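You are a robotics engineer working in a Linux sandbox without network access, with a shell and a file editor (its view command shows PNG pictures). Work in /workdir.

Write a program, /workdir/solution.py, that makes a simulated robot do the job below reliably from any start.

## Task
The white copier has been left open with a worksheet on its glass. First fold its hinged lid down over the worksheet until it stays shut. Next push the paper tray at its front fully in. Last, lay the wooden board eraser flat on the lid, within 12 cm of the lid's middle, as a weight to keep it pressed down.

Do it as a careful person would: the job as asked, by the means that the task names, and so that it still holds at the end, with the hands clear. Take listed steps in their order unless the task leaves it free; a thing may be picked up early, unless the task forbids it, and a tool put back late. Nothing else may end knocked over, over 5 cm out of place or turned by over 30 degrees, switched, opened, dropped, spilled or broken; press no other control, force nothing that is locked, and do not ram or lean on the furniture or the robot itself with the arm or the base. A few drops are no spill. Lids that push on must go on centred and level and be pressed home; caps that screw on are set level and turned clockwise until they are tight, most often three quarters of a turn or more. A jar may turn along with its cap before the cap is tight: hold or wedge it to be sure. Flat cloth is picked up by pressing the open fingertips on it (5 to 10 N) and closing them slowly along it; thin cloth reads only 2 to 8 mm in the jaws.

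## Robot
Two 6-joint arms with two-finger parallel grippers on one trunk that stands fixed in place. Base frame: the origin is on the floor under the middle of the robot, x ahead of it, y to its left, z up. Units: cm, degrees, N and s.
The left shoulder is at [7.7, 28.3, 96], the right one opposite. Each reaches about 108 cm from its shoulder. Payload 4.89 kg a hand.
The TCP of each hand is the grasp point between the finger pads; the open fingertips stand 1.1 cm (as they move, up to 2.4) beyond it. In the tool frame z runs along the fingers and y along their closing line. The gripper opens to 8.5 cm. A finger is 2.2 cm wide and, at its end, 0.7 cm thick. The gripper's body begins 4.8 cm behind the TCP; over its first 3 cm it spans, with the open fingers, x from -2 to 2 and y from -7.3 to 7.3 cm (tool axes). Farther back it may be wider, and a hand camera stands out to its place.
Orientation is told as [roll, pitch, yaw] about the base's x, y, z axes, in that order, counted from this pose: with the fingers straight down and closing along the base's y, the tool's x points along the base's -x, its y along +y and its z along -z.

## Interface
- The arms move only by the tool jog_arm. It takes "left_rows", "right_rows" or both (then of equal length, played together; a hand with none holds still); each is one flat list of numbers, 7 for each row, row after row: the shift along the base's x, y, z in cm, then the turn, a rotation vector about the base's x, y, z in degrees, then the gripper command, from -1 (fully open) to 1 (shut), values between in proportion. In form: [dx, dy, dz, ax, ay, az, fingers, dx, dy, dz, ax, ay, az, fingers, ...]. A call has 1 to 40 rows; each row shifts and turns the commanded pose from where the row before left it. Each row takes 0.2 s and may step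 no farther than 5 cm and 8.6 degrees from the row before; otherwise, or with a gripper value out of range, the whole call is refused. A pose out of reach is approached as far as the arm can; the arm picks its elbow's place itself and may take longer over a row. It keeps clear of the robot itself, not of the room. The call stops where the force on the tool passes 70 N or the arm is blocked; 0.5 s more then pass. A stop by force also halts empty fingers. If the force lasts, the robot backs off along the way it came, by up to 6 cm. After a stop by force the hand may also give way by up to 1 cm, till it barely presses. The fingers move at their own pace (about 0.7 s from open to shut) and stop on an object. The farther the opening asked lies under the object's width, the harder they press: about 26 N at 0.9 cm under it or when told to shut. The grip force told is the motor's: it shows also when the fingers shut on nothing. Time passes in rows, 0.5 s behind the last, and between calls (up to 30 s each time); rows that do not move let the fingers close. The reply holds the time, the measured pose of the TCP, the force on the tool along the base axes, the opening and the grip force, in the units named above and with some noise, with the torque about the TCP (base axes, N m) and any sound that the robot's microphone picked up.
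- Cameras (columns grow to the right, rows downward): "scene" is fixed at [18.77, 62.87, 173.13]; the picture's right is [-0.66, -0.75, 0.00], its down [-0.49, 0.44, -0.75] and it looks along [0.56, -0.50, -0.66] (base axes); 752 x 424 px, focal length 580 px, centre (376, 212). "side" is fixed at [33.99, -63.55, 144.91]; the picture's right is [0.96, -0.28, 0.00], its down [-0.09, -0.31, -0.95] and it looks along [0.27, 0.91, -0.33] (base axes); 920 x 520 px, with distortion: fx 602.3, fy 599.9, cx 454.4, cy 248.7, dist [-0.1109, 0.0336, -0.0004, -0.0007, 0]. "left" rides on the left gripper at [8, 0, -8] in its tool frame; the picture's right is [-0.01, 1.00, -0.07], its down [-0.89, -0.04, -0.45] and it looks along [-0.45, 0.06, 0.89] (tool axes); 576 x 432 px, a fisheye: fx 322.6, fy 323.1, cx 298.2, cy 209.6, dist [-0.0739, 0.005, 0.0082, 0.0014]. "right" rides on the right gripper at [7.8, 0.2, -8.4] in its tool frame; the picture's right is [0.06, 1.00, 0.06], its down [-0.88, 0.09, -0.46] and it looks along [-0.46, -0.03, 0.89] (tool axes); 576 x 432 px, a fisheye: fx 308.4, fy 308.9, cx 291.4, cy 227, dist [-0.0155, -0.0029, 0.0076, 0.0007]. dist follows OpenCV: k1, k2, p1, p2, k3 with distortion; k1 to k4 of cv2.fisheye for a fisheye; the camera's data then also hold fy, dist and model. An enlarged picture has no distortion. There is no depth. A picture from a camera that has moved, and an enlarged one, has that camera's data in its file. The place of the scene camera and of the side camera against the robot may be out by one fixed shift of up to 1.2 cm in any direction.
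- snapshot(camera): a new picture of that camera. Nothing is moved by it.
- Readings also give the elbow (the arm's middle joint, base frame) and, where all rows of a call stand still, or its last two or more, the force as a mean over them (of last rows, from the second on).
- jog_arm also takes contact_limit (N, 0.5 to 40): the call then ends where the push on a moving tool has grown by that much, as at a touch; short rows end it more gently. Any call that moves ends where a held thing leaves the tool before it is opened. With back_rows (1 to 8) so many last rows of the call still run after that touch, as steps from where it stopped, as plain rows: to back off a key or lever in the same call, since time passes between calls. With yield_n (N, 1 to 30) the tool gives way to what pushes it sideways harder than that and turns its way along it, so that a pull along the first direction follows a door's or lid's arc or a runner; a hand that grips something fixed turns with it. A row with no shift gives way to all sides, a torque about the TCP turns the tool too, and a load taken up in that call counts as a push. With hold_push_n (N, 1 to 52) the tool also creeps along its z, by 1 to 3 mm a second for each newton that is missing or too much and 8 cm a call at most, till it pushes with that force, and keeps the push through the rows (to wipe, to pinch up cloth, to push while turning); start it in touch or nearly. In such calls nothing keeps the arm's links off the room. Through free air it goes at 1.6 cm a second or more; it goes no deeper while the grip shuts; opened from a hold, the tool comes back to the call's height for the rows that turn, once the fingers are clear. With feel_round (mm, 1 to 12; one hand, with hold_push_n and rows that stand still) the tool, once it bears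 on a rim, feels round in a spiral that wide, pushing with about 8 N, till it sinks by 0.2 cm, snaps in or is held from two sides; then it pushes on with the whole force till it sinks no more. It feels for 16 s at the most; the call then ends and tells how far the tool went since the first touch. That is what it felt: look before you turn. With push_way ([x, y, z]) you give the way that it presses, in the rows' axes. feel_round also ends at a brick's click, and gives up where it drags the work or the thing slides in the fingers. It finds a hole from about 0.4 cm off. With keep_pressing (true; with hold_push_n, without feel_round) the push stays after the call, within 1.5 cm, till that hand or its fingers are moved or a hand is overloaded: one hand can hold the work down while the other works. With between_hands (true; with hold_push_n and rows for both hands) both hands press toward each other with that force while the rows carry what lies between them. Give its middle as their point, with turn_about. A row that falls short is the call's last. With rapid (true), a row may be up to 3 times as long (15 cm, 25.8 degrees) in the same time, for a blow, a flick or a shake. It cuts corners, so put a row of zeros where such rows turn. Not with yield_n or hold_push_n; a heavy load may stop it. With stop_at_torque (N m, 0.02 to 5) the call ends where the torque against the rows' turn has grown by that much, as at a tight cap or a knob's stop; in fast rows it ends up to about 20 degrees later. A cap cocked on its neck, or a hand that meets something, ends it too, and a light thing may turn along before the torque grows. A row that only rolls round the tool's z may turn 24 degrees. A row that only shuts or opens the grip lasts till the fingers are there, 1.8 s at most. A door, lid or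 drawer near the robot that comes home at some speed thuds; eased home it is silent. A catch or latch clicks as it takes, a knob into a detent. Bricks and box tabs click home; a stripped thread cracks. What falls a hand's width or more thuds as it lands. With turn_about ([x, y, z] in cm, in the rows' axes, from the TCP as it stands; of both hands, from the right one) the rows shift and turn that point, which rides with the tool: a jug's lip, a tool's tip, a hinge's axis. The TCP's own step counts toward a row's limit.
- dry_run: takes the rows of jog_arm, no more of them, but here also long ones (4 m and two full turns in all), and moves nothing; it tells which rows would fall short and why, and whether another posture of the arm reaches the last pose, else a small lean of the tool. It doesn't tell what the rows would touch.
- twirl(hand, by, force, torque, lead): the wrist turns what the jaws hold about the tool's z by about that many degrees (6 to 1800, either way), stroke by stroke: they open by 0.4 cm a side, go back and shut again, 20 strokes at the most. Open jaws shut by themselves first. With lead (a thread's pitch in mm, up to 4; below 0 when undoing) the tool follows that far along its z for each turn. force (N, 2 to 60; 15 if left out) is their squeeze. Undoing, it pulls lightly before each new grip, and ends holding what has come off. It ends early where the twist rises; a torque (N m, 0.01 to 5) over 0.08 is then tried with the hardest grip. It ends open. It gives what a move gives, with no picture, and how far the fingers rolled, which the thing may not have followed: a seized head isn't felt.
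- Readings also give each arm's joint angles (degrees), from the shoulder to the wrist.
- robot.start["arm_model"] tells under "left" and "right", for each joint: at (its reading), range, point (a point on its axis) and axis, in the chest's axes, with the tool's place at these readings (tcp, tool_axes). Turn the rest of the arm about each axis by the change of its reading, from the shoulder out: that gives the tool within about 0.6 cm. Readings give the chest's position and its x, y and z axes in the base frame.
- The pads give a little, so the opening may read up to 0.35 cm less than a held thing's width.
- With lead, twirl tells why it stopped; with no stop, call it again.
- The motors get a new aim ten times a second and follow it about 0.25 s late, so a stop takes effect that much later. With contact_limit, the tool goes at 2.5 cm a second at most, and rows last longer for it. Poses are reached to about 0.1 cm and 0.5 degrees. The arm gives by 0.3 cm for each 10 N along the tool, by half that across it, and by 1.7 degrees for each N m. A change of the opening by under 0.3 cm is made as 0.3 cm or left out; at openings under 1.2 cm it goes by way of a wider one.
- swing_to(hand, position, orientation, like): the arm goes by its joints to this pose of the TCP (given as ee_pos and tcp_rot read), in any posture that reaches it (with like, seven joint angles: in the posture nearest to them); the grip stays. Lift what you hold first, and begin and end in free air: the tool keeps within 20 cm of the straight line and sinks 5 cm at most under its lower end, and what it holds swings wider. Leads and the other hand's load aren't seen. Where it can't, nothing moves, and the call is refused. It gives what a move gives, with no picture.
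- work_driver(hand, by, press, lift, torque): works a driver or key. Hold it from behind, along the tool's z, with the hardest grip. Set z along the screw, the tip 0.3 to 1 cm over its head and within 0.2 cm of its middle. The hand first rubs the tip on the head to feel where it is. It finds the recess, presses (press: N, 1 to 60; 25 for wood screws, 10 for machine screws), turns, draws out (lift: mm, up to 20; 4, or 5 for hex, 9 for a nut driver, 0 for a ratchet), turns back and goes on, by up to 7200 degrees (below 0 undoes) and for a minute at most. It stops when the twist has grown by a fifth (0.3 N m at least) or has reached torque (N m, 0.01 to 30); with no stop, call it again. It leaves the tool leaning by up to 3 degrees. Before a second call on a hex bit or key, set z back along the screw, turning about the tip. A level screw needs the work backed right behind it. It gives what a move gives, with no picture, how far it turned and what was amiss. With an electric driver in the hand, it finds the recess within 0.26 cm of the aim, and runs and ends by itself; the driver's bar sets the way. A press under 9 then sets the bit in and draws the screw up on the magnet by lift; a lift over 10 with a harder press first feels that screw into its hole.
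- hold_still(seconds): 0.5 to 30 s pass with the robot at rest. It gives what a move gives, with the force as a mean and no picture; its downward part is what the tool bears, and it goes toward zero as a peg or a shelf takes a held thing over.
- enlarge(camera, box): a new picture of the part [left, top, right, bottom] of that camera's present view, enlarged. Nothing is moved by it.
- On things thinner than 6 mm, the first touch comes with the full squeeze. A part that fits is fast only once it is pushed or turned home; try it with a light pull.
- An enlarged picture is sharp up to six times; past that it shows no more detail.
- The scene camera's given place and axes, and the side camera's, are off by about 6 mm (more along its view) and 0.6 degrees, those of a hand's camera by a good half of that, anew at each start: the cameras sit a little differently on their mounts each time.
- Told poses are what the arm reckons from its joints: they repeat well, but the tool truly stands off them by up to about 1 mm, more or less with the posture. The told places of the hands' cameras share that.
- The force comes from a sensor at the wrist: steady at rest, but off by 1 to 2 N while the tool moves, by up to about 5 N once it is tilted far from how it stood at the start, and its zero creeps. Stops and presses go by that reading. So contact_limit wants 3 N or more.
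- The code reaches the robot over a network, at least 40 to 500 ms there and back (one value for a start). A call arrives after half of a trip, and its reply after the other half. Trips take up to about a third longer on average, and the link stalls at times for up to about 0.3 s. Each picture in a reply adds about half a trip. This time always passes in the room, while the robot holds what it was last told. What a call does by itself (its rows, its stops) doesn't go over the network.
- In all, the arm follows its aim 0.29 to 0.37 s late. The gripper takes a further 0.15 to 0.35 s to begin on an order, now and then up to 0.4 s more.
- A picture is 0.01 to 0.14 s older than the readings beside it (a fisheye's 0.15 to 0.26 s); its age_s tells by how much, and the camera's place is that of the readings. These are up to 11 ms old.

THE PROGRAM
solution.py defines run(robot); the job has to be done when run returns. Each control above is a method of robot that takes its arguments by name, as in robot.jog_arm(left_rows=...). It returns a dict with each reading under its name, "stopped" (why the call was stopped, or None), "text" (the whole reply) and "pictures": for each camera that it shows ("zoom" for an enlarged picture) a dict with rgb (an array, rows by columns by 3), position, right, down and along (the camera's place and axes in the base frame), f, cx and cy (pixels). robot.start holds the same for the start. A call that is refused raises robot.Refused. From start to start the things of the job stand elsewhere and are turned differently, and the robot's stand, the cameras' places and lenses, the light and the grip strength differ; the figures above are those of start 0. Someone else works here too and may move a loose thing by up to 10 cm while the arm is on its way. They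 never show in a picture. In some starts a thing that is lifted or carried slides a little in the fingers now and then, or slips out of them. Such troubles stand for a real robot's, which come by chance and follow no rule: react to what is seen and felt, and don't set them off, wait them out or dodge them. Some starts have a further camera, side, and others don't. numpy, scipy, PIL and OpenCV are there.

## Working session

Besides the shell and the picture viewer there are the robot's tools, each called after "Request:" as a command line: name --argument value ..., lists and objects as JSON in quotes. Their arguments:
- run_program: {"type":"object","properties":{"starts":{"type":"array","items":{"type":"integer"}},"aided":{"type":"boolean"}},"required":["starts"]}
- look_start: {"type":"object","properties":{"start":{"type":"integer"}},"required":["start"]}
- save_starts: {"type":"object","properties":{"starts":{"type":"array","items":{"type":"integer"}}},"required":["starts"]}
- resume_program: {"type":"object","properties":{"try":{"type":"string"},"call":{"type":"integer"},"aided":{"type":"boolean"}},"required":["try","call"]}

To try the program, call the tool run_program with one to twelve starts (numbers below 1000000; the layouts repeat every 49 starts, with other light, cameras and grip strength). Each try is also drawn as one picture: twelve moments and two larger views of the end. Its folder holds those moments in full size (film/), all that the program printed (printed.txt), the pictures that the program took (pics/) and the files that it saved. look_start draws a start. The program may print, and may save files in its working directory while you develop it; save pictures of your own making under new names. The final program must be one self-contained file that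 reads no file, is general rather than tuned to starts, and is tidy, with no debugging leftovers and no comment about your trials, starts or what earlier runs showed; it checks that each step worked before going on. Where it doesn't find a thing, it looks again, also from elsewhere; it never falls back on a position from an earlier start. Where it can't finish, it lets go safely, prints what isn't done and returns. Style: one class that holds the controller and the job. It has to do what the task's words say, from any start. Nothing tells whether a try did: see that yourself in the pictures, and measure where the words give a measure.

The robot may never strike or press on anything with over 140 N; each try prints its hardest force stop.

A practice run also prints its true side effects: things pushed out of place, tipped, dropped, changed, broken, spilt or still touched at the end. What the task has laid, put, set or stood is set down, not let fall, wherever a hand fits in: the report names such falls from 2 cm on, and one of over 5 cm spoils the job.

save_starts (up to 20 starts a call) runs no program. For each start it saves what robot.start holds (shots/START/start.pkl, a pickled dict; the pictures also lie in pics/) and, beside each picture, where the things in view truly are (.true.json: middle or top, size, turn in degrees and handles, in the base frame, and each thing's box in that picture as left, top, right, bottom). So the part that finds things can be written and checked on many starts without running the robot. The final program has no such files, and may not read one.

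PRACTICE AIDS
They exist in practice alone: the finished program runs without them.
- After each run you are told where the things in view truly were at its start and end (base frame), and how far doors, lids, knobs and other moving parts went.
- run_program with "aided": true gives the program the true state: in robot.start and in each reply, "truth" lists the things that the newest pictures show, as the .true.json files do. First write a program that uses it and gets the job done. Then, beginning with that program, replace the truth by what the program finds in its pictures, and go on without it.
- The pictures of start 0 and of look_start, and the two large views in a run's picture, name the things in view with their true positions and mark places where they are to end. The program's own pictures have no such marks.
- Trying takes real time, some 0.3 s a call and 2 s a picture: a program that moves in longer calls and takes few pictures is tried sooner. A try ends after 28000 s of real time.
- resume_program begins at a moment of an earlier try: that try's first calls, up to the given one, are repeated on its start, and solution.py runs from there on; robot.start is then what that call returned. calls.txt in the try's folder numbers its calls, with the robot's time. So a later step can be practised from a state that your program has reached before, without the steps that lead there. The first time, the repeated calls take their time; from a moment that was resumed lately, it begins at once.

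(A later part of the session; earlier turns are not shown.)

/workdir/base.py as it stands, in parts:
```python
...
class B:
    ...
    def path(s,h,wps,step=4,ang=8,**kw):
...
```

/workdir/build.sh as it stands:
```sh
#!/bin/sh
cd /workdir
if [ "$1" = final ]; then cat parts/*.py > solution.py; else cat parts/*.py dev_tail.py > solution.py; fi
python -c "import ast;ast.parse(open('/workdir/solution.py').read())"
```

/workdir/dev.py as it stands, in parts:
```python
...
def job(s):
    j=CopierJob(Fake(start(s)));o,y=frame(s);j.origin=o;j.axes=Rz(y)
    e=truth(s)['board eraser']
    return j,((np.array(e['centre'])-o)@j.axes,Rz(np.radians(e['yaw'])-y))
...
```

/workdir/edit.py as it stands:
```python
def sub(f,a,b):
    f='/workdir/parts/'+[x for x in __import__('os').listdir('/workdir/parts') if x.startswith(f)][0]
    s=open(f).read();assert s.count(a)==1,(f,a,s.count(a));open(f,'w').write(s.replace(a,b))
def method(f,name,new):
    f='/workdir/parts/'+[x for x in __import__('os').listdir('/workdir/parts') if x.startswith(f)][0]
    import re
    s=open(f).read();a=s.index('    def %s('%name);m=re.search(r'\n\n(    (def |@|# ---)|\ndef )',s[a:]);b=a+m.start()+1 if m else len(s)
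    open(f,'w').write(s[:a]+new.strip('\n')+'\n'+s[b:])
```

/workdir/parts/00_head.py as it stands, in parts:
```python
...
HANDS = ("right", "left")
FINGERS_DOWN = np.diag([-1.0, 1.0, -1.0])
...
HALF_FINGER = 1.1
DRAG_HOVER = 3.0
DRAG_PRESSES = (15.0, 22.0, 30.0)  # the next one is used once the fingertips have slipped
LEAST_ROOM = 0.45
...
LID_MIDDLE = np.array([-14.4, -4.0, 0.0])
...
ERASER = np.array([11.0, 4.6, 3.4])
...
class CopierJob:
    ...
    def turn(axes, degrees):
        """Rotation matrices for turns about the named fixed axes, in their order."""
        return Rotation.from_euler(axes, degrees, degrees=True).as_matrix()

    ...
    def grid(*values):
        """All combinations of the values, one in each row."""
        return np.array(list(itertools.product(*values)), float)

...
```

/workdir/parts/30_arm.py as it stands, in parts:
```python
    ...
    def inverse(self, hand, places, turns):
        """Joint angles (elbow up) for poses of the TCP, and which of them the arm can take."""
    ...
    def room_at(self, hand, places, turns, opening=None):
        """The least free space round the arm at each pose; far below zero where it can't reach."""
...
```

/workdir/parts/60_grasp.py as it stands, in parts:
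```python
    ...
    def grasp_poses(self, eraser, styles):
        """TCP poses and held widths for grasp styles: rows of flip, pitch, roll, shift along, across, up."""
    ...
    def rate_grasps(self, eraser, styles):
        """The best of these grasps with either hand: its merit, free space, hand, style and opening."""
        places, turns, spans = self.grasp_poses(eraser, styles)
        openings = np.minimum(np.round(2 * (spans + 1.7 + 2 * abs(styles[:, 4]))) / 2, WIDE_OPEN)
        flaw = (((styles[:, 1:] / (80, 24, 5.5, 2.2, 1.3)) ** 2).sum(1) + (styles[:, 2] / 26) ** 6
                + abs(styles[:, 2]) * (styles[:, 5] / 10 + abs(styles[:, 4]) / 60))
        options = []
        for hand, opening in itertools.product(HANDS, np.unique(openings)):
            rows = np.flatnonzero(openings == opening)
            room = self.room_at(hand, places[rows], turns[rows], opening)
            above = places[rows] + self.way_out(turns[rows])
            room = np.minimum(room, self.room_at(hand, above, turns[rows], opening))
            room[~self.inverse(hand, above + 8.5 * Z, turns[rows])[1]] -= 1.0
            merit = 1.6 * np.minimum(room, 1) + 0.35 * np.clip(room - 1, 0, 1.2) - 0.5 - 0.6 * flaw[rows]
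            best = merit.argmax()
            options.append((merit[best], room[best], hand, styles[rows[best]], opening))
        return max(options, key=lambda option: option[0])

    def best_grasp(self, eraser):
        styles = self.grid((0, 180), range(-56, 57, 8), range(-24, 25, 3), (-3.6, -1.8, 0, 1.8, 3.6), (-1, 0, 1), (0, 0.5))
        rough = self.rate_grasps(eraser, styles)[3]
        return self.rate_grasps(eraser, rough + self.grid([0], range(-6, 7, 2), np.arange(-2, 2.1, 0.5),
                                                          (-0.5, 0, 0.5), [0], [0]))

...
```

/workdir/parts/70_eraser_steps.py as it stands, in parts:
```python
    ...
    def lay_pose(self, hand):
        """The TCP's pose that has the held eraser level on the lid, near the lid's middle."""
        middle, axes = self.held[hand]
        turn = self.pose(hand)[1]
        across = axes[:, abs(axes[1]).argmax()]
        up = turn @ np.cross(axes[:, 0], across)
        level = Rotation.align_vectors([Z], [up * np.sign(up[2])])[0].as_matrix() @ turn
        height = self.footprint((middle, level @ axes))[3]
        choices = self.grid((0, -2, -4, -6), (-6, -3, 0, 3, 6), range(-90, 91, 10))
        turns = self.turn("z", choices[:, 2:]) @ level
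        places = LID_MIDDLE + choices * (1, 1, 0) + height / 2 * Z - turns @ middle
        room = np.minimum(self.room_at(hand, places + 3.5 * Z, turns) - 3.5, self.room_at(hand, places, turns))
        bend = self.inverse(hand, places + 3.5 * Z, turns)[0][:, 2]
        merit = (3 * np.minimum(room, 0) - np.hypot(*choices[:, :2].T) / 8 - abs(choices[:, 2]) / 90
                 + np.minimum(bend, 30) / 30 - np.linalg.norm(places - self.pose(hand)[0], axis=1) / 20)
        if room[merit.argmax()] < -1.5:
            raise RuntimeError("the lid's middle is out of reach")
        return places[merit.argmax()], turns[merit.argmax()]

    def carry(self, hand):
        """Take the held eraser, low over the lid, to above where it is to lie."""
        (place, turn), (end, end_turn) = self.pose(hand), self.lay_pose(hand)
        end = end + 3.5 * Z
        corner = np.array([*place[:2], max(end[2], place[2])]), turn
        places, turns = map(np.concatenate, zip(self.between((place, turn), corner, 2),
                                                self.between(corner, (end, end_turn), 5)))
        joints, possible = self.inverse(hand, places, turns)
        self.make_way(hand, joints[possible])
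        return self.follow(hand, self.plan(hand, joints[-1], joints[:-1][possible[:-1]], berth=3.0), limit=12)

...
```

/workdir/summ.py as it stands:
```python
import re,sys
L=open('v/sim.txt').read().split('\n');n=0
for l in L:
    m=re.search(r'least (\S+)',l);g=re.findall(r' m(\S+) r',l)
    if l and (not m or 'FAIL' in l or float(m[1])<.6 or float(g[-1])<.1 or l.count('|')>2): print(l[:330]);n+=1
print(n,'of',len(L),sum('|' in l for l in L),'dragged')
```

```bash
cd /workdir && awk '/^PICK/{n++} n>=1' runs/024_start71/printed.txt | cut -c1-170 | grep -v "^   view\|  plan\|    fit" | head -50
```

```text
PICK
  118.1 r 4 [-16.98 -31.67  -3.94] F [0.4 0.6 0.1] op 6.51 gap 2.37 
  120.1 r 4 [-16.56 -31.83  -3.4 ] F [ 0.1  0.5 -0.3] op 6.51 gap 2.56 15
  128.2 r 35 [-14.35 -31.66  -0.06] F [0.1 0.8 0.3] op 6.51 gap 3.25 
  136.3 r 35 [-16.5  -31.4   -2.03] F [ 0.5  1.2 -0.1] op 6.51 gap 2.61 
  141.6 r 21 [-17.9  -30.58  -4.44] F [0.3 0.8 0.4] op 6.51 gap 1.66 15
ERASER [-16.92 -31.1  -10.47] -7 tilt 0  TRUE [-16.87 -31.12 -10.49] -8 tilt 0 0
  143.0 r 1 [-17.89 -30.56  -4.55] F [0.2 1.1 0. ] op 6.51 gap 1.61 7
  146.3 r 12 [-17.88 -30.93  -8.97] F [ 0.1  0.7 -0.2] op 6.51 gap 1.41 7
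  150.2 r 9 [-17.89 -30.92  -8.95] F [-0.2  1.  -0.3] op 4.72 gap 1.47 
  151.9 r 4 [-17.89 -30.93  -8.95] F [ 0.   0.8 -0.3] op 4.72 gap 1.29 
  154.2 r 9 [-17.89 -30.71  -5.1 ] F [-0.   1.6 -0.6] op 1.87 gap 1.64 15 stopped in row 8 (right hand): the held thing left the tool; the comma
LAY
ERASER [-16.98 -31.11 -10.48] -6 tilt 0  TRUE [-16.97 -31.03 -10.49] -7 tilt 0 0
GRASP merit 1.21 room 1.54 right [ 0.  22.   5.   0.5  0.   0. ] 6.5 0.3s
PICK
  157.3 r 4 [-17.91 -30.73  -5.08] F [ 0.1  1.  -0.4] op 6.55 gap 1.64 
  159.9 r 7 [-18.26 -30.48  -4.43] F [ 0.3  0.8 -0.3] op 6.55 gap 1.63 15
ERASER [-16.95 -31.03 -10.47] -7 tilt 0  TRUE [-16.97 -31.03 -10.49] -7 tilt 0 0
  161.4 r 1 [-18.12 -30.36  -4.53] F [ 0.1  1.1 -0.2] op 6.55 gap 1.53 7
  164.7 r 12 [-18.23 -30.7   -8.92] F [ 0.   1.3 -0.1] op 6.55 gap 1.37 7
  167.9 r 9 [-18.23 -30.68  -8.83] F [-0.2  1.1  1.1] op 4.8 gap 1.35 
  169.6 r 4 [-18.23 -30.68  -8.83] F [-0.2  1.3  1.1] op 4.8 gap 1.50 
  172.3 r 9 [-18.2 -30.5  -4.5] F [-0.2  1.5 -1.1] op 4.8 gap 1.80 15
LAY
HELD [0.6  0.   2.01] [0.6  0.   2.01] [-16.92 -30.8   -6.14] -7 tilt 0  TRUE [-16.89 -30.72  -6.09] -7 tilt 0 1
  183.6 r 37 [-16.97 -22.22   8.09] F [-0.1  1.3 -1.4] op 4.8 gap 2.74 12
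  191.9 r 36 [-15.23 -18.51  10.23] F [ 0.3  0.8 -0.9] op 4.76 gap 2.78 12
  200.2 r 36 [-14.98 -14.43   9.55] F [ 0.3  0.9 -0.8] op 4.64 gap 2.77 12
  209.8 r 36 [-15.66  -3.49   6.8 ] F [ 0.3  0.6 -0.5] op 4.64 gap 3.48 12
HELD [0.6  0.   2.01] [0.6  0.   2.01] [-14.44  -4.01   5.17] -17 tilt 0  TRUE [-14.38  -3.97   5.31] -17 tilt 0 3
  211.4 r 2 [-15.57  -3.45   5.86] F [-0.1  1.2 -0.6] op 4.64 gap 2.53 8
  216.4 r 25 [-15.52  -3.47   3.35] F [0.2 1.6 0.4] op 4.64 gap 0.06 7 stopped in row 21 (right hand): the force on the tool changed by as mu
  219.7 r 9 [-15.52  -3.48   3.36] F [0.1 1.3 0. ] op 6.63 gap 0.69 
  222.3 r 6 [-15.44  -3.18   7.87] F [ 0.2  0.8 -0.5] op 6.63 gap 5.45 15
ERASER [-14.29  -3.98   1.7 ] -17 tilt 0  TRUE [-14.28  -3.97   1.71] -17 tilt 0 0
WITHDRAW
  229.2 r 26 [-46.69 -18.45  38.55] F [-0.2  0.6 -0.2] op 6.63 gap 7.01 
END t 229.2
                                                                                                                                                                          
```

```bash
cd /workdir && cat > g9.py <<'EOF'
from dev import *
np.set_printoptions(precision=1,suppress=True,linewidth=200)
j,e=job(18);print(j.origin,np.degrees(np.arctan2(j.axes[1,0],j.axes[0,0])));j.lid_angle=0
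e=(np.array([-23.7,-28.8,-10.5]),j.turn('z',-71))
(p,),(R,),(sp,)=j.grasp_poses(e,np.array([[0.0, 16.0, -7.5, -3.1, 1.0, 0.0]]))
j.held['right']=((e[0]-p)@R,R.T@e[1]);j.opening['right']=4.7
for dx,dy in ((0,0),(-6,-6),(-9,0),(-4,-8),(0,-9),(-7,-7)):
    T=j.turn('z',np.arange(-180,180,20)[:,None])@R
    P=LID_MIDDLE+(dx,dy,1.7)-T@j.held['right'][0]
    print(dx,dy,np.minimum(j.room_at('right',P+3.5*Z,T)-3.5,j.room_at('right',P,T)))
# how well can each hand lay, in each layout, for fingers at various leans
for s in range(36):
    j,e=job(s);j.lid_angle=0;out=[]
    for h in HANDS:
        for lean in (0,15,30):
            A=j.grid(range(-180,180,30),[lean],range(-180,180,20));T=j.turn('zyz',A)@FINGERS_DOWN;best=99
            for d in j.grid(range(-10,1,1),range(-10,11,2),[5.5]):
                if np.hypot(*d[:2])<best and j.inverse(h,np.tile(LID_MIDDLE+d,(len(T),1)),T)[1].any(): best=np.hypot(*d[:2])
            out.append(best)
    if max(out)>0: print(s,np.array(out))
EOF
OMP_NUM_THREADS=1 python g9.py
```

```text
[92.9 31.9 92.7] 40.205767933369394
0 0 [-102.5 -102.5 -102.5 -102.5 -102.5 -102.5 -102.5 -102.5 -102.5 -102.5 -102.5 -102.5 -102.5 -102.5 -102.5 -102.5 -102.5 -102.5]
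-6 -6 [-102.5 -102.5 -102.5 -102.5 -102.5 -102.5 -102.5 -102.5 -102.5 -102.5 -102.5 -102.5 -102.5 -102.5 -102.5 -102.5 -102.5 -102.5]
-9 0 [   0.     0.     0.  -102.5    0.  -102.5 -102.5 -102.5 -102.5 -102.5 -102.5 -102.5 -102.5 -102.5 -102.5 -102.5 -102.5    0. ]
-4 -8 [-102.5 -102.5 -102.5 -102.5 -102.5 -102.5 -102.5 -102.5 -102.5 -102.5 -102.5 -102.5 -102.5 -102.5 -102.5 -102.5 -102.5 -102.5]
0 -9 [-102.5 -102.5 -102.5 -102.5 -102.5 -102.5 -102.5 -102.5 -102.5 -102.5 -102.5 -102.5 -102.5 -102.5 -102.5 -102.5 -102.5 -102.5]
-7 -7 [   0.     0.     0.  -102.5 -102.5 -102.5 -102.5 -102.5 -102.5 -102.5 -102.5 -102.5 -102.5 -102.5 -102.5 -102.5 -102.5 -102.5]
0 [99.  6.  0.  0.  0.  0.]
1 [ 0.   0.   0.  14.1  7.2  2. ]
2 [ 0.   0.   0.  99.  10.6  4.5]
3 [10.  3.  0.  0.  0.  0.]
4 [ 0.   0.   0.  12.8  5.7  0. ]
5 [ 0.   0.   0.  14.1  7.2  1. ]
6 [99.   8.2  2.   0.   0.   0. ]
7 [ 0.   0.   0.  99.  10.   4.5]
8 [ 6.   0.   0.  99.   8.9  2.8]
9 [7.2 1.  0.  2.8 0.  0. ]
10 [ 0.   0.   0.  99.  99.   8.9]
11 [ 0.   0.   0.  99.  99.  11.2]
12 [99.  5.  0.  0.  0.  0.]
13 [ 0.   0.   0.  10.   2.8  0. ]
14 [ 0.   0.   0.  99.  11.7  5.7]
15 [8. 1. 0. 0. 0. 0.]
16 [ 0.   0.   0.  99.  11.7  5.7]
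17 [ 0.   0.   0.  99.  10.   4.5]
18 [99.  6.  0.  0.  0.  0.]
19 [ 0.   0.   0.  13.5  6.4  1. ]
20 [ 1.   0.   0.  99.   7.8  2. ]
21 [5. 0. 0. 0. 0. 0.]
22 [0.  0.  0.  9.2 2.2 0. ]
23 [ 0.   0.   0.  99.   8.9  2.8]
24 [5.4 0.  0.  6.3 0.  0. ]
25 [ 0.   0.   0.  99.  10.6  4.5]
26 [ 0.   0.   0.  99.  13.5  7.2]
27 [99.  5.  0.  0.  0.  0.]
28 [8. 1. 0. 0. 0. 0.]
29 [8. 1. 0. 0. 0. 0.]
30 [ 0.   0.   0.  14.1  6.4  1. ]
31 [ 0.  0.  0. 12.  5.  0.]
32 [ 8.  1.  0. 99. 99. 99.]
33 [8.9 2.  0.  0.  0.  0. ]
34 [ 0.   0.   0.  11.3  4.5  0. ]
35 [99. 99. 99.  0.  0.  0.]
```

```bash
cd /workdir && cat > /tmp/e5.py <<'EOF'
import sys; sys.path.insert(0,'/workdir')
from edit import *
sub('60','''            merit = 1.6 *''','''            room[~self.reaches_lid(hand, places[rows] - eraser[0], turns[rows])] -= 3.0
            merit = 1.6 *''')
sub('60','''    def best_grasp(self''','''    def reaches_lid(self, hand, offsets, turns):
        """Which of the grasps (the TCP from the eraser's middle, and its axes) can bring it over the lid."""
        goal = LID_MIDDLE - 7.5 * X + (ERASER[2] / 2 + CARRY_HEIGHT) * Z
        return np.any([self.inverse(hand, goal + offsets @ spin.T, spin @ turns)[1]
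                       for spin in self.turn("z", [[-60], [0], [60]])], 0)

    def best_grasp(self''')
sub('00','DRAG_HOVER = 3.0\n','DRAG_HOVER, CARRY_HEIGHT = 3.0, 3.5\n')
sub('70','(0, -2, -4, -6)','range(0, -9, -2)')
sub('70','''        room = np.minimum(self.room_at(hand, places + 3.5 * Z, turns) - 3.5, self.room_at(hand, places, turns))
        bend = self.inverse(hand, places + 3.5 * Z, turns)[0][:, 2]
''','''        above = places + CARRY_HEIGHT * Z
        room = np.minimum(self.room_at(hand, above, turns) - CARRY_HEIGHT, self.room_at(hand, places, turns))
        bend = self.inverse(hand, above, turns)[0][:, 2]
''')
sub('70','end + 3.5 * Z','end + CARRY_HEIGHT * Z')
sub('70','< 10.0)','< 11.0)')
EOF
python /tmp/e5.py; ./build.sh && (OMP_NUM_THREADS=1 timeout 570 python sim.py "range(36)" "[0,2,3]" > v/sim.txt; python summ.py)
```

```text
24/0 r r (-18.1 -28.6 43) m-1.68 r-0.49 |l [0, -40, -24, -2, 0]| (-23.6 -28.7 41) m0.54 r2.16 PICK l [0.0, -20.0, -20.0, -1.8, 1.0, 0.0] LAID 0 least 0.42 lay cpl 3.19 cpu 12s t 124
26/0 r l (-16.6 -27.2 22) m0.91 r1.12 PICK r [0.0, -20.0, -0.5, -3.1, 0.0, 0.0] LAID 0 least 0.31 lay cap 1.03 cpu 4s t 103
24/2 r r (-14.2 -28.3 17) m-3.26 r-1.43 |r [30, -10, -19, -4, -1]| (-20.9 -28.5 16) m0.91 r2.07 PICK l [0.0, -52.0, -7.0, -3.6, 0.0, 0.0] LAID 0 least 0.34 drag cpl 0.34 cpu 13s t 127
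3 of 109 38 dragged
```

Request:
run_program --starts '[49,50,52,53,55,56,58,60,64,65,67,73]'

```text
start 49: the program ran to its end; ended at 192 s after 70 calls; force stops 0; side effects: none; picture: runs/025_start49/film.png
truly, at the start (base frame, cm): copier lid middle [78.2, 34.4, 102.5], turned to 50.0 degrees (shut 0.0, open 80.0); copier paper tray middle [61.9, 24.2, 80.9], slid to 9.38 (shut 0.0, open 22.0); board eraser middle [89.5, 10.6, 81.6], turned -92.0 degrees; copier copy key middle [54.1, 40.7, 90.0], slid to -0.0 (shut 0.0, open 0.3)
truly, at the end (base frame, cm): copier lid middle [75.0, 31.3, 91.2], turned to -0.0 degrees (shut 0.0, open 80.0); copier paper tray middle [68.5, 30.8, 80.9], slid to 0.0 (shut 0.0, open 22.0); board eraser middle [74.9, 31.4, 93.8], turned -93.0 degrees; copier copy key middle [54.1, 40.7, 90.0], slid to -0.0 (shut 0.0, open 0.3)
truly, parts that move: copier lid turns from 0 (shut) to 80 (open) degrees: 50 at the start, -0 to 50 on the way, -0 at the end; copier paper tray slides from 0 (shut) to 220 (open) mm: 93.8 at the start, -0 to 93.8 on the way, 0 at the end; copier copy key slides from 0 (shut) to 3 (open) mm: -0 at the start, -0 to -0 on the way, -0 at the end; copier power key slides from 0 (shut) to 3 (open) mm: -0 at the start, -0 to -0 on the way, -0 at the end

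start 50: the program ran to its end; ended at 162 s after 63 calls; force stops 0; side effects: none; picture: runs/025_start50/film.png
truly, at the start (base frame, cm): copier lid middle [82.4, -30.0, 102.6], turned to 52.5 degrees (shut 0.0, open 80.0); copier paper tray middle [62.3, -27.9, 80.5], slid to 10.0 (shut 0.0, open 22.0); board eraser middle [74.0, -55.8, 81.2], turned 62.0 degrees
truly, at the end (base frame, cm): copier lid middle [77.6, -30.5, 90.8], turned to -0.0 degrees (shut 0.0, open 80.0); copier paper tray middle [72.2, -26.8, 80.5], slid to 0.0 (shut 0.0, open 22.0); board eraser middle [77.6, -30.3, 93.4], turned 62.0 degrees
truly, parts that move: copier lid turns from 0 (shut) to 80 (open) degrees: 52.5 at the start, -0 to 52.5 on the way, -0 at the end; copier paper tray slides from 0 (shut) to 220 (open) mm: 100 at the start, -0 to 100 on the way, 0 at the end; copier power key slides from 0 (shut) to 3 (open) mm: -0 at the start, -0 to -0 on the way, -0 at the end; copier copy key slides from 0 (shut) to 3 (open) mm: -0 at the start, -0 to -0 on the way, -0 at the end

start 52: the program ran to its end; ended at 166 s after 75 calls; force stops 0; side effects: none; picture: runs/025_start52/film.png
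truly, at the start (base frame, cm): copier lid middle [76.2, 32.2, 104.2], turned to 54.5 degrees (shut 0.0, open 80.0); copier paper tray middle [58.4, 21.8, 81.8], slid to 10.0 (shut 0.0, open 22.0); board eraser middle [84.4, 6.4, 82.5], turned -122.0 degrees
truly, at the end (base frame, cm): copier lid middle [72.3, 28.7, 92.1], turned to -0.0 degrees (shut 0.0, open 80.0); copier paper tray middle [65.8, 28.5, 81.8], slid to 0.0 (shut 0.0, open 22.0); board eraser middle [72.2, 28.7, 94.7], turned -123.0 degrees
truly, parts that move: copier lid turns from 0 (shut) to 80 (open) degrees: 54.5 at the start, -0 to 54.5 on the way, -0 at the end; copier paper tray slides from 0 (shut) to 220 (open) mm: 100 at the start, -0 to 100 on the way, 0 at the end; copier power key slides from 0 (shut) to 3 (open) mm: -0 at the start, -0 to -0 on the way, -0 at the end; copier copy key slides from 0 (shut) to 3 (open) mm: -0 at the start, -0 to -0 on the way, -0 at the end

start 53: the program ran to its end; ended at 169 s after 68 calls; force stops 0; side effects: none; picture: runs/025_start53/film.png
truly, at the start (base frame, cm): copier lid middle [85.4, -24.4, 102.4], turned to 50.0 degrees (shut 0.0, open 80.0); copier paper tray middle [67.3, -21.6, 80.8], slid to 8.43 (shut 0.0, open 22.0); board eraser middle [83.1, -49.3, 81.5], turned -38.0 degrees
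truly, at the end (base frame, cm): copier lid middle [81.0, -24.8, 91.1], turned to -0.0 degrees (shut 0.0, open 80.0); copier paper tray middle [75.7, -20.9, 80.8], slid to 0.0 (shut 0.0, open 22.0); board eraser middle [80.9, -24.5, 93.7], turned -38.0 degrees
truly, parts that move: copier lid turns from 0 (shut) to 80 (open) degrees: 50 at the start, -0 to 50 on the way, -0 at the end; copier paper tray slides from 0 (shut) to 220 (open) mm: 84.3 at the start, -0 to 84.3 on the way, 0 at the end; copier power key slides from 0 (shut) to 3 (open) mm: -0 at the start, -0 to -0 on the way, -0 at the end; copier copy key slides from 0 (shut) to 3 (open) mm: -0 at the start, -0 to -0 on the way, -0 at the end

start 55: the program ran to its end; ended at 182 s after 77 calls; force stops 0; side effects: none; picture: runs/025_start55/film.png
truly, at the start (base frame, cm): copier lid middle [75.8, 38.8, 103.3], turned to 50.0 degrees (shut 0.0, open 80.0); copier paper tray middle [57.3, 28.1, 81.6], slid to 11.59 (shut 0.0, open 22.0); board eraser middle [89.6, 20.9, 82.3], turned 26.0 degrees
truly, at the end (base frame, cm): copier lid middle [72.4, 35.9, 91.9], turned to -0.0 degrees (shut 0.0, open 80.0); copier paper tray middle [65.9, 35.8, 81.6], slid to 0.0 (shut 0.0, open 22.0); board eraser middle [72.3, 36.0, 94.5], turned 26.0 degrees
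truly, parts that move: copier lid turns from 0 (shut) to 80 (open) degrees: 50 at the start, -0 to 50 on the way, -0 at the end; copier paper tray slides from 0 (shut) to 220 (open) mm: 115.9 at the start, -0 to 115.9 on the way, 0 at the end; copier power key slides from 0 (shut) to 3 (open) mm: -0 at the start, -0 to -0 on the way, -0 at the end; copier copy key slides from 0 (shut) to 3 (open) mm: -0 at the start, -0 to -0 on the way, -0 at the end

start 56: the program ran to its end; ended at 148 s after 67 calls; force stops 0; side effects: none; picture: runs/025_start56/film.png
truly, at the start (base frame, cm): copier lid middle [82.7, -34.0, 103.8], turned to 53.8 degrees (shut 0.0, open 80.0); copier paper tray middle [63.9, -30.3, 81.6], slid to 8.59 (shut 0.0, open 22.0); board eraser middle [78.0, -59.1, 82.3], turned 75.0 degrees
truly, at the end (base frame, cm): copier lid middle [77.6, -34.2, 91.9], turned to -0.0 degrees (shut 0.0, open 80.0); copier paper tray middle [72.5, -30.0, 81.6], slid to 0.0 (shut 0.0, open 22.0); board eraser middle [77.6, -33.9, 94.5], turned 75.0 degrees
truly, parts that move: copier lid turns from 0 (shut) to 80 (open) degrees: 53.8 at the start, -0 to 53.8 on the way, -0 at the end; copier paper tray slides from 0 (shut) to 220 (open) mm: 85.9 at the start, -0 to 85.9 on the way, 0 at the end; copier power key slides from 0 (shut) to 3 (open) mm: -0 at the start, -0 to -0 on the way, -0 at the end; copier copy key slides from 0 (shut) to 3 (open) mm: -0 at the start, -0 to -0 on the way, -0 at the end

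start 58: the program ran to its end; ended at 224 s after 98 calls; force stops 0; side effects: none; picture: runs/025_start58/film.png
truly, at the start (base frame, cm): copier lid middle [92.2, 5.7, 102.0], turned to 47.8 degrees (shut 0.0, open 80.0); copier paper tray middle [71.4, 7.7, 80.8], slid to 11.47 (shut 0.0, open 22.0); board eraser middle [94.4, -21.8, 81.5], turned 7.0 degrees
truly, at the end (base frame, cm): copier lid middle [88.2, 5.2, 91.1], turned to -0.0 degrees (shut 0.0, open 80.0); board eraser middle [88.1, 5.5, 93.7], turned 3.0 degrees
truly, parts that move: copier lid turns from 0 (shut) to 80 (open) degrees: 47.8 at the start, -0 to 47.8 on the way, -0 at the end; copier paper tray slides from 0 (shut) to 220 (open) mm: 114.7 at the start, -0 to 114.7 on the way, 0 at the end; copier copy key slides from 0 (shut) to 3 (open) mm: -0 at the start, -0 to -0 on the way, -0 at the end; copier power key slides from 0 (shut) to 3 (open) mm: -0 at the start, -0 to -0 on the way, -0 at the end

start 60: the program ran to its end; ended at 146 s after 64 calls; force stops 0; side effects: none; picture: runs/025_start60/film.png
truly, at the start (base frame, cm): copier lid middle [77.3, -48.0, 101.8], turned to 50.0 degrees (shut 0.0, open 80.0); copier paper tray middle [56.8, -41.6, 80.2], slid to 11.63 (shut 0.0, open 22.0); board eraser middle [64.3, -69.4, 80.9], turned 6.0 degrees; framed tulip picture middle [59.1, -83.7, 132.9], turned 174.0 degrees
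truly, at the end (base frame, cm): copier lid middle [72.9, -47.5, 90.5], turned to -0.0 degrees (shut 0.0, open 80.0); copier paper tray middle [68.4, -42.8, 80.2], slid to 0.0 (shut 0.0, open 22.0); board eraser middle [72.8, -47.3, 93.1], turned 6.0 degrees; framed tulip picture middle [59.1, -83.7, 132.9], turned 174.0 degrees
truly, parts that move: copier lid turns from 0 (shut) to 80 (open) degrees: 50 at the start, -0 to 50 on the way, -0 at the end; copier paper tray slides from 0 (shut) to 220 (open) mm: 116.3 at the start, -0 to 116.3 on the way, 0 at the end; copier power key slides from 0 (shut) to 3 (open) mm: -0 at the start, -0 to -0 on the way, -0 at the end; copier copy key slides from 0 (shut) to 3 (open) mm: -0 at the start, -0 to -0 on the way, -0 at the end

start 64: the program ran to its end; ended at 190 s after 85 calls; force stops 0; side effects: none; picture: runs/025_start64/film.png
truly, at the start (base frame, cm): copier lid middle [82.5, 22.1, 102.4], turned to 50.0 degrees (shut 0.0, open 80.0); copier paper tray middle [64.3, 10.5, 80.7], slid to 11.75 (shut 0.0, open 22.0); board eraser middle [90.5, -3.3, 81.4], turned 12.0 degrees
truly, at the end (base frame, cm): copier lid middle [79.6, 19.3, 91.0], turned to -0.0 degrees (shut 0.0, open 80.0); copier paper tray middle [73.1, 18.9, 80.7], slid to 0.0 (shut 0.0, open 22.0); board eraser middle [76.6, 16.4, 93.6], turned 5.0 degrees
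truly, parts that move: copier lid turns from 0 (shut) to 80 (open) degrees: 50 at the start, -0 to 50 on the way, -0 at the end; copier paper tray slides from 0 (shut) to 220 (open) mm: 117.5 at the start, -0 to 117.5 on the way, 0 at the end; copier power key slides from 0 (shut) to 3 (open) mm: -0 at the start, -0 to -0 on the way, -0 at the end; copier copy key slides from 0 (shut) to 3 (open) mm: -0 at the start, -0 to -0 on the way, -0 at the end

start 65: the program ran to its end; ended at 151 s after 63 calls; force stops 0; side effects: none; picture: runs/025_start65/film.png
truly, at the start (base frame, cm): copier lid middle [92.8, -25.3, 101.9], turned to 48.3 degrees (shut 0.0, open 80.0); copier paper tray middle [75.0, -20.0, 80.6], slid to 9.03 (shut 0.0, open 22.0); board eraser middle [90.0, -51.0, 81.3], turned -30.0 degrees
truly, at the end (base frame, cm): copier lid middle [88.7, -25.1, 90.9], turned to -0.0 degrees (shut 0.0, open 80.0); copier paper tray middle [84.0, -20.6, 80.6], slid to 0.0 (shut 0.0, open 22.0); board eraser middle [88.7, -24.9, 93.5], turned -30.0 degrees
truly, parts that move: copier lid turns from 0 (shut) to 80 (open) degrees: 48.3 at the start, -0 to 48.3 on the way, -0 at the end; copier paper tray slides from 0 (shut) to 220 (open) mm: 90.3 at the start, -0 to 90.3 on the way, 0 at the end; copier power key slides from 0 (shut) to 3 (open) mm: -0 at the start, -0 to -0 on the way, -0 at the end; copier copy key slides from 0 (shut) to 3 (open) mm: -0 at the start, -0 to -0 on the way, -0 at the end

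start 67: the program ran to its end; ended at 200 s after 80 calls; force stops 0; side effects: none; picture: runs/025_start67/film.png
truly, at the start (base frame, cm): copier lid middle [88.9, 23.0, 104.1], turned to 56.3 degrees (shut 0.0, open 80.0); copier paper tray middle [71.1, 13.6, 81.5], slid to 9.11 (shut 0.0, open 22.0); board eraser middle [96.1, -6.0, 82.2], turned 56.0 degrees
truly, at the end (base frame, cm): copier lid middle [84.6, 19.4, 91.8], turned to -0.0 degrees (shut 0.0, open 80.0); copier paper tray middle [78.1, 19.4, 81.5], slid to 0.0 (shut 0.0, open 22.0); board eraser middle [81.3, 16.9, 94.4], turned 54.0 degrees
truly, parts that move: copier lid turns from 0 (shut) to 80 (open) degrees: 56.3 at the start, -0 to 56.3 on the way, -0 at the end; copier paper tray slides from 0 (shut) to 220 (open) mm: 91.1 at the start, -0 to 91.1 on the way, 0 at the end; copier power key slides from 0 (shut) to 3 (open) mm: -0 at the start, -0 to -0 on the way, -0 at the end; copier copy key slides from 0 (shut) to 3 (open) mm: -0 at the start, -0 to -0 on the way, -0 at the end

start 73: the program ran to its end; ended at 191 s after 85 calls; force stops 0; side effects: none; picture: runs/025_start73/film.png
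truly, at the start (base frame, cm): copier lid middle [92.9, -1.1, 102.9], turned to 47.8 degrees (shut 0.0, open 80.0); copier paper tray middle [73.1, 2.9, 81.7], slid to 10.78 (shut 0.0, open 22.0); board eraser middle [85.5, -25.5, 82.4], turned 44.0 degrees
truly, at the end (base frame, cm): copier lid middle [88.9, -1.1, 92.0], turned to -0.0 degrees (shut 0.0, open 80.0); copier paper tray middle [83.9, 3.1, 81.7], slid to 0.0 (shut 0.0, open 22.0); board eraser middle [88.8, -0.9, 94.6], turned 44.0 degrees
truly, parts that move: copier lid turns from 0 (shut) to 80 (open) degrees: 47.8 at the start, -0 to 47.8 on the way, -0 at the end; copier paper tray slides from 0 (shut) to 220 (open) mm: 107.8 at the start, -0 to 107.8 on the way, 0 at the end; copier copy key slides from 0 (shut) to 3 (open) mm: -0 at the start, -0 to -0 on the way, -0 at the end; copier power key slides from 0 (shut) to 3 (open) mm: -0 at the start, -0 to -0 on the way, -0 at the end
```

```bash
cd /workdir && cat > odd.py <<'EOF'
import sys,glob,re
import numpy as np
for d in sorted(glob.glob(f'runs/{sys.argv[1]}_*')):
    L=open(d+'/printed.txt').read().split('\n');ph='';out=[];n=dict(DRAG=0,PICK=0,SURVEY=0);sh=[];fm={}
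    for i,l in enumerate(L):
        w=l.split(' ')[0]
        if w in('STROKE','SURVEY','DRAG','PICK','LAY','WITHDRAW'): ph=w if w!='STROKE' else ('TRAY' if sh else 'LID')
        if w in n: n[w]+=1
        if w=='SHORT': sh.append(l.split()[1])
        if w in('TROUBLE','CRASH','Not','Nothing') or l.startswith(('  REFUSED','  DRY','ERASER None','TRAY None')): out.append(l[:90])
        m=re.search(r' F \[([^]]*)\]',l)
        if m: fm[ph]=max(fm.get(ph,0),round(float(np.linalg.norm(np.array(m[1].split(),float)))))
        if 'stopped' in l and (ph in('PICK','SURVEY','WITHDRAW') or 'left the tool' in l or re.search(r' (12|8) stopped',l) and ph=='LAY' or ' 15 stopped' in l and ph=='DRAG') or re.search('sound|thud|heard',l) : out.append(ph+re.sub(' +',' ',l)[:150])
    cs=[l.split()[2] for l in L if l.startswith('COPIER')];g=[l.split()[2]+'/'+l.split()[4] for l in L if l.startswith('GRASP')]
    print(d.split('start')[1],'d%d p%d s%d'%tuple(n.values()),'short',*sh,'cop',cs[0],min(cs),'grasp',*g,'F',*[k[:1]+str(v) for k,v in fm.items()],*['\n      '+o for o in out])
EOF
python odd.py 025
```

```text
49 d0 p1 s2 short -0.35 -0.53 cop 0.89 0.81 grasp 1.45/2.28 F 2 L3 T2 S4 L2 W1
50 d0 p1 s1 short 0.11 -0.39 cop 0.87 0.84 grasp 1.47/2.15 F 1 L3 T2 S2 P3 L1 W1 
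      TRAY 66.5 l 21 [-37.52 1.33 -10.36] F [-1.4 -0.7 0.4] op 0.0 gap -1.37 12 heard: thud stopped in row 14 (left hand): the force on the tool changed by as m
52 d0 p2 s2 short -0.12 -0.18 cop 0.90 0.88 grasp 1.34/1.84 1.48/2.22 F 1 L3 T4 S1 P2 L1 W0
53 d0 p2 s1 short -0.19 -0.59 cop 0.94 0.90 grasp 1.15/1.40 0.94/1.28 F 1 L19 T6 S2 P3 L1 W1 
      TRAY 67.8 l 20 [-37.57 0.68 -10.34] F [-5.8 -0.5 0.7] op 0.0 gap -1.37 12 heard: thud stopped in row 15 (left hand): the force on the tool changed by as m
55 d1 p1 s2 short -0.14 -0.13 cop 0.93 0.90 grasp -0.05/1.04 1.48/2.35 F 1 L4 T3 S14 P1 L2 W1 
      SURVEY 122.8 l 21 [-11.28 -24.85 -6.25] F [-1. 1.3 5.5] op 0.0 gap 1.87 4 stopped in row 19 (left hand): the force on the tool changed by as muc
56 d0 p1 s1 short -0.46 -0.08 cop 0.89 0.85 grasp 1.43/2.18 F 1 L2 T5 S1 P4 L2 W0
58 d1 p2 s3 short 0.05 -0.40 cop 0.93 0.91 grasp -2.58/-0.89 1.31/2.18 1.31/2.19 F 2 L21 T5 S2 D18 P3 L3 W0 
      TRAY 67.7 r 20 [-37.76 -0.03 -10.41] F [-0.4 2.8 -1.7] op 0.0 gap -1.47 12 heard: thud stopped in row 12 (right hand): the force on the tool changed by as 
      SURVEY 159.3 l 9 [-23.55 -31.54 -5.65] F [-1.5 0.5 0.3] op 1.15 gap 2.27 15 stopped in row 7 (left hand): the held thing left the tool; the comman 
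      ERASER None 
60 d0 p1 s1 short -0.12 -0.49 cop 0.87 0.83 grasp 0.80/1.07 F 2 L3 T9 S1 P2 L2 W1
64 d0 p4 s1 short -0.02 -0.93 cop 0.91 0.55 grasp 0.74/1.30 0.92/1.56 1.16/1.57 1.13/1.39 F 1 L19 T17 S2 P3 L1 W1 
      LAY 119.3 r 27 [-20.75 -30.13 -1.38] F [-0.3 -0.4 -0.4] op 1.36 gap 2.20 12 stopped in row 4 (right hand): the held thing left the tool; the comma
65 d0 p1 s1 short -0.19 -0.25 cop 0.93 0.90 grasp 0.63/1.05 F 2 L18 T8 S2 P3 L2 W1 
      TRAY 63.9 r 21 [-37.93 0.06 -10.38] F [-4.2 -0.7 -1.6] op 0.0 gap -1.42 12 heard: thud stopped in row 12 (right hand): the force on the tool changed by as
67 d1 p2 s1 short -0.18 -0.29 cop 0.92 0.86 grasp 1.10/1.43 -0.53/0.27 0.98/1.02 F 2 L20 T8 S3 P6 D14 L3 W1
73 d1 p1 s3 short -0.16 -0.13 cop 0.95 0.92 grasp -1.53/-0.11 0.51/1.84 F 1 L17 T3 S3 D15 L1 W1 
      ERASER None 
```

View /workdir/runs/025_start58/film.png

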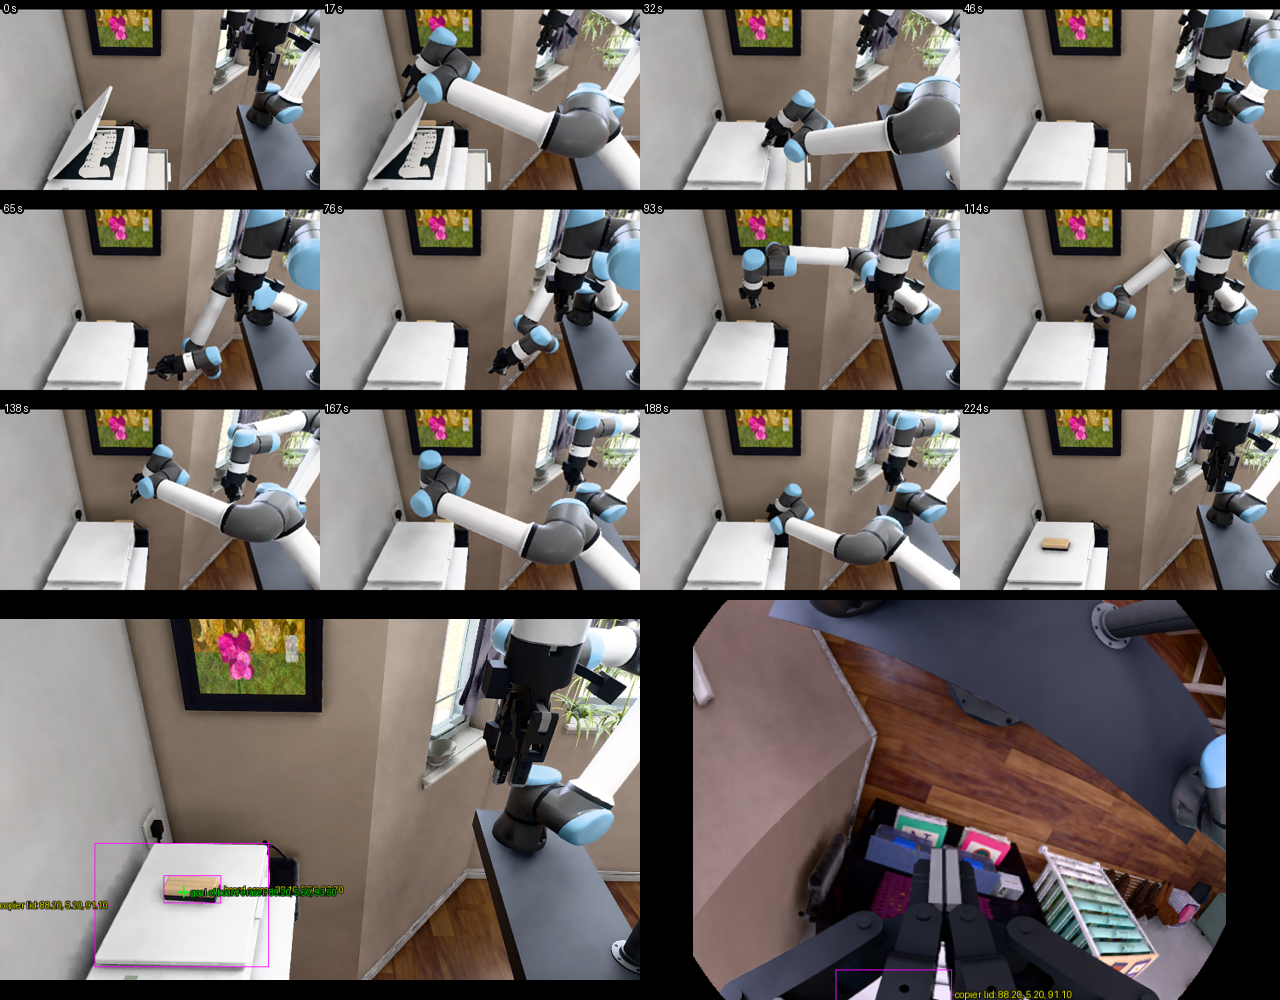

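```bash
cd /workdir && awk '/^STROKE/{n++} n>=2' runs/025_start64/printed.txt | sed 's/  */ /g' | cut -c1-135 | grep -v "^ view\| plan\| fit" | head -70; echo; awk '/left the tool/{n++} n>=1' runs/025_start58/printed.txt | sed 's/  */ /g'| cut -c1-135 | head -22
```

```text
STROKE right [[180.0, 70.0, -165.0], [180.0, 70.0, -165.0]]
 41.8 l 16 [-53.82 23.87 31.06] F [ 0.6 -0.1 -0.5] op 0.0 gap 7.01 
 44.5 r 4 [-65.06 -0.99 39.2 ] F [-0.2 -0.6 0.4] op 0.0 gap 7.01 
 52.3 r 33 [-53.6 -0.04 -10.5 ] F [-0.9 -3.1 1.1] op 0.0 gap 3.50 
 60.1 r 32 [-39.37 -0.02 -10.59] F [-16.4 -2.8 -3. ] op 0.0 gap -1.67 35
 64.7 r 23 [-37.31 0.01 -10.52] F [-3.3 -2.5 1. ] op 0.0 gap -1.70 12 stopped in row 19 (right hand): the force on the tool changed by 
 66.8 r 7 [-37.31 0.01 -10.52] F [-4. -2.6 1.1] op 0.0 gap -1.70 20 stopped in row 7 (right hand): the force on the tool changed by as 
SHORT -0.93
 68.3 r 3 [-39.22 0. -10.47] F [-1.1 -2.9 0.8] op 0.0 gap -1.65 
 71.5 r 12 [-47.73 -0.02 -10.52] F [-0.8 -2.4 0.6] op 0.0 gap -1.12 
COPIER share 0.55 [86.9 32.2 91.95] 44.44 0.2s
TRAY 0.6 None
SURVEY right [-16. -23.5 -8.8]
 81.2 r 34 [-28.13 -21.7 11.48] F [-1.3 -0.8 0.3] op 0.0 gap 7.01 
 89.0 r 32 [-23.79 -21.37 13.49] F [-0.7 -1. 0.4] op 0.0 gap 7.01 
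COPIER share 0.60 [87.35 32.27 91.95] 43.53 0.2s
ERASER [-22.36 -27.76 -10.51] -27 tilt 0 
GRASP merit 0.74 room 1.30 right [180. 16. -4. -3.6 1. 0. ] 8.5 0.3s
PICK
 92.5 r 4 [-23.83 -21.5 13.49] F [-0.6 -0.6 0. ] op 8.51 gap 7.01 
 97.0 r 17 [-18.6 -29.59 0.99] F [-0.8 -0.6 0.4] op 8.51 gap 2.93 
 100.5 r 7 [-20.3 -30.33 -4.6 ] F [-0.2 -0.8 0.4] op 8.51 gap 1.45 15
ERASER [-22.62 -28.04 -10.53] -32 tilt 0 
GRASP merit 0.92 room 1.56 right [180. 14. -3.5 -3.1 1. 0. ] 8.5 0.3s
PICK
 103.3 r 5 [-21.12 -30.61 -4.58] F [ 0.1 -0.5 0.2] op 8.51 gap 1.45 15
ERASER [-22.64 -28.01 -10.55] -32 tilt 0 
 104.7 r 1 [-21.16 -30.53 -4.57] F [-0.1 -0.4 0.3] op 8.51 gap 1.49 7
 108.0 r 12 [-21.04 -30.2 -9.18] F [-0.6 -0.7 0.2] op 8.51 gap 1.58 7
 112.0 r 9 [-21.09 -30.27 -9.12] F [-0.1 -0.6 3. ] op 4.77 gap 1.59 
 113.6 r 4 [-21.1 -30.26 -9.12] F [-0.8 0.3 2.8] op 4.77 gap 1.65 
 116.5 r 10 [-21.16 -30.43 -4.68] F [-0.3 -0.5 -1.6] op 4.77 gap 1.65 15
LAY
HELD [2.78 0. 0.85] [2.78 0. 0.85] [-23.24 -29.03 -6.16] -32 tilt 0 
 119.3 r 27 [-20.75 -30.13 -1.38] F [-0.3 -0.4 -0.4] op 1.36 gap 2.20 12 stopped in row 4 (right hand): the held thing left the tool; t
ERASER [-22.15 -28.57 -10.51] -38 tilt 0 
GRASP merit 1.16 room 1.57 right [ 0. 14. -7.5 -1.8 0. 0. ] 6.5 0.3s
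PICK
 122.5 r 4 [-20.78 -30.13 -1.39] F [-0.4 -0.6 -0.3] op 6.56 gap 2.20 
 124.4 r 4 [-20.48 -30.16 -0.61] F [-0.8 -0.5 -0.6] op 6.56 gap 2.49 15
 130.0 r 23 [-19.76 -30.37 0.68] F [-0.6 -0.8 0.1] op 6.56 gap 3.58 
 135.5 r 22 [-20.79 -29.26 -2.9 ] F [-0.2 -0.5 0. ] op 6.56 gap 2.79 
 138.1 r 8 [-21.66 -29.98 -4.54] F [-0.8 -0.4 -0.1] op 6.56 gap 1.61 15
ERASER [-21.41 -28.47 -10.52] -38 tilt 0 
GRASP merit 1.13 room 1.39 right [ 0. 12. -7.5 -1.3 0. 0. ] 6.5 0.3s
PICK
 141.3 r 6 [-21.16 -29.56 -4.52] F [-0.3 -1.1 -0.2] op 6.56 gap 1.38 15
ERASER [-21.46 -28.45 -10.53] -38 tilt 0 
 142.7 r 1 [-21.15 -29.56 -4.5 ] F [-0.4 -1. -0.1] op 6.56 gap 1.38 7
 146.0 r 12 [-20.98 -29.13 -9.01] F [-0.3 -0.5 0.6] op 6.56 gap 1.39 7
 149.7 r 9 [-21.01 -29.13 -9. ] F [-0.7 -0.7 0.6] op 4.83 gap 1.37 
 151.3 r 4 [-21.01 -29.13 -9. ] F [-0.9 -0.2 0.2] op 4.83 gap 1.46 
 154.0 r 9 [-21.26 -29.5 -4.64] F [-0.1 -0.4 -1.4] op 4.83 gap 1.51 15
LAY
HELD [-1.09 -0. 1.36] [-1.14 -0.22 1.57] [-21.61 -28.67 -6.37] -38 tilt 1 
 169.7 r 29 [-18.01 -4.92 7. ] F [-0.4 -1. -1. ] op 4.67 gap 3.62 12
HELD [-1.14 -0.22 1.57] [-1.14 -0.22 1.57] [-18.36 -4.07 5.28] -39 tilt 0 
 171.4 r 2 [-18.05 -4.88 5.89] F [-0.3 -0.5 -0.6] op 4.67 gap 2.51 8
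 176.4 r 25 [-18.01 -4.81 3.47] F [-0.3 -0.6 1. ] op 4.67 gap 0.04 7 stopped in row 21 (right hand): the force on the tool changed by a
 179.4 r 9 [-18. -4.82 3.48] F [ 0. -0.4 0.3] op 6.69 gap 0.81 
 182.1 r 6 [-18.39 -5.27 7.87] F [-0.6 -0.4 -0.5] op 6.69 gap 5.53 15
ERASER [-18.39 -4.06 1.68] -39 tilt 0 
WITHDRAW
 189.8 r 30 [-68.84 1.78 38.44] F [ 0.6 0. -0.1] op 6.69 gap 7.01 
END t 189.8
 

 159.3 l 9 [-23.55 -31.54 -5.65] F [-1.5 0.5 0.3] op 1.15 gap 2.27 15 stopped in row 7 (left hand): the held thing left the tool; the c
LAY
 view 23 left
 fit [-23.65 -32.47 -10.5 ] -3 tilt 0 shown 44 share 0.54 backing 2.0
 fit [-30.4 -36.4 1.7] 0 tilt 0 shown 0 share 0.00 backing 0.0
ERASER None 
SURVEY left [-16. -23.5 -8.8]
 plan 37 0.3s room 2.79
 167.1 l 32 [-19.27 -15.74 13.6 ] F [-0.8 -0.2 0.6] op 0.0 gap 7.00 
 view 24 left
COPIER share 0.92 [101.99 11.13 91.91] 6.32 0.6s
 fit [-21.25 -32.71 -10.49] -3 tilt 0 shown 50 share 0.94 backing 16.6
 fit [-17.2 -11.2 1.7] 75 tilt 0 shown 13 share 0.00 backing 0.0
ERASER [-21.25 -32.71 -10.49] -3 tilt 0 
GRASP merit 1.31 room 2.19 left [ 0. -32. -8.5 -1.3 0. 0. ] 6.5 0.2s
PICK
 170.5 l 4 [-19.27 -15.75 13.58] F [-0.7 -0.4 0.4] op 6.47 gap 7.00 
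 plan 37 0.2s room 2.43
 177.6 l 30 [-23.49 -32.23 -2.03] F [-1.6 0.3 1.4] op 6.47 gap 3.44 
 179.5 l 2 [-23.58 -31.73 -4.45] F [-1.6 0.5 1. ] op 6.47 gap 2.41 15
 view 25 left
 fit [-21.28 -32.52 -10.49] -3 tilt 0 shown 61 share 0.97 backing 5.9
```

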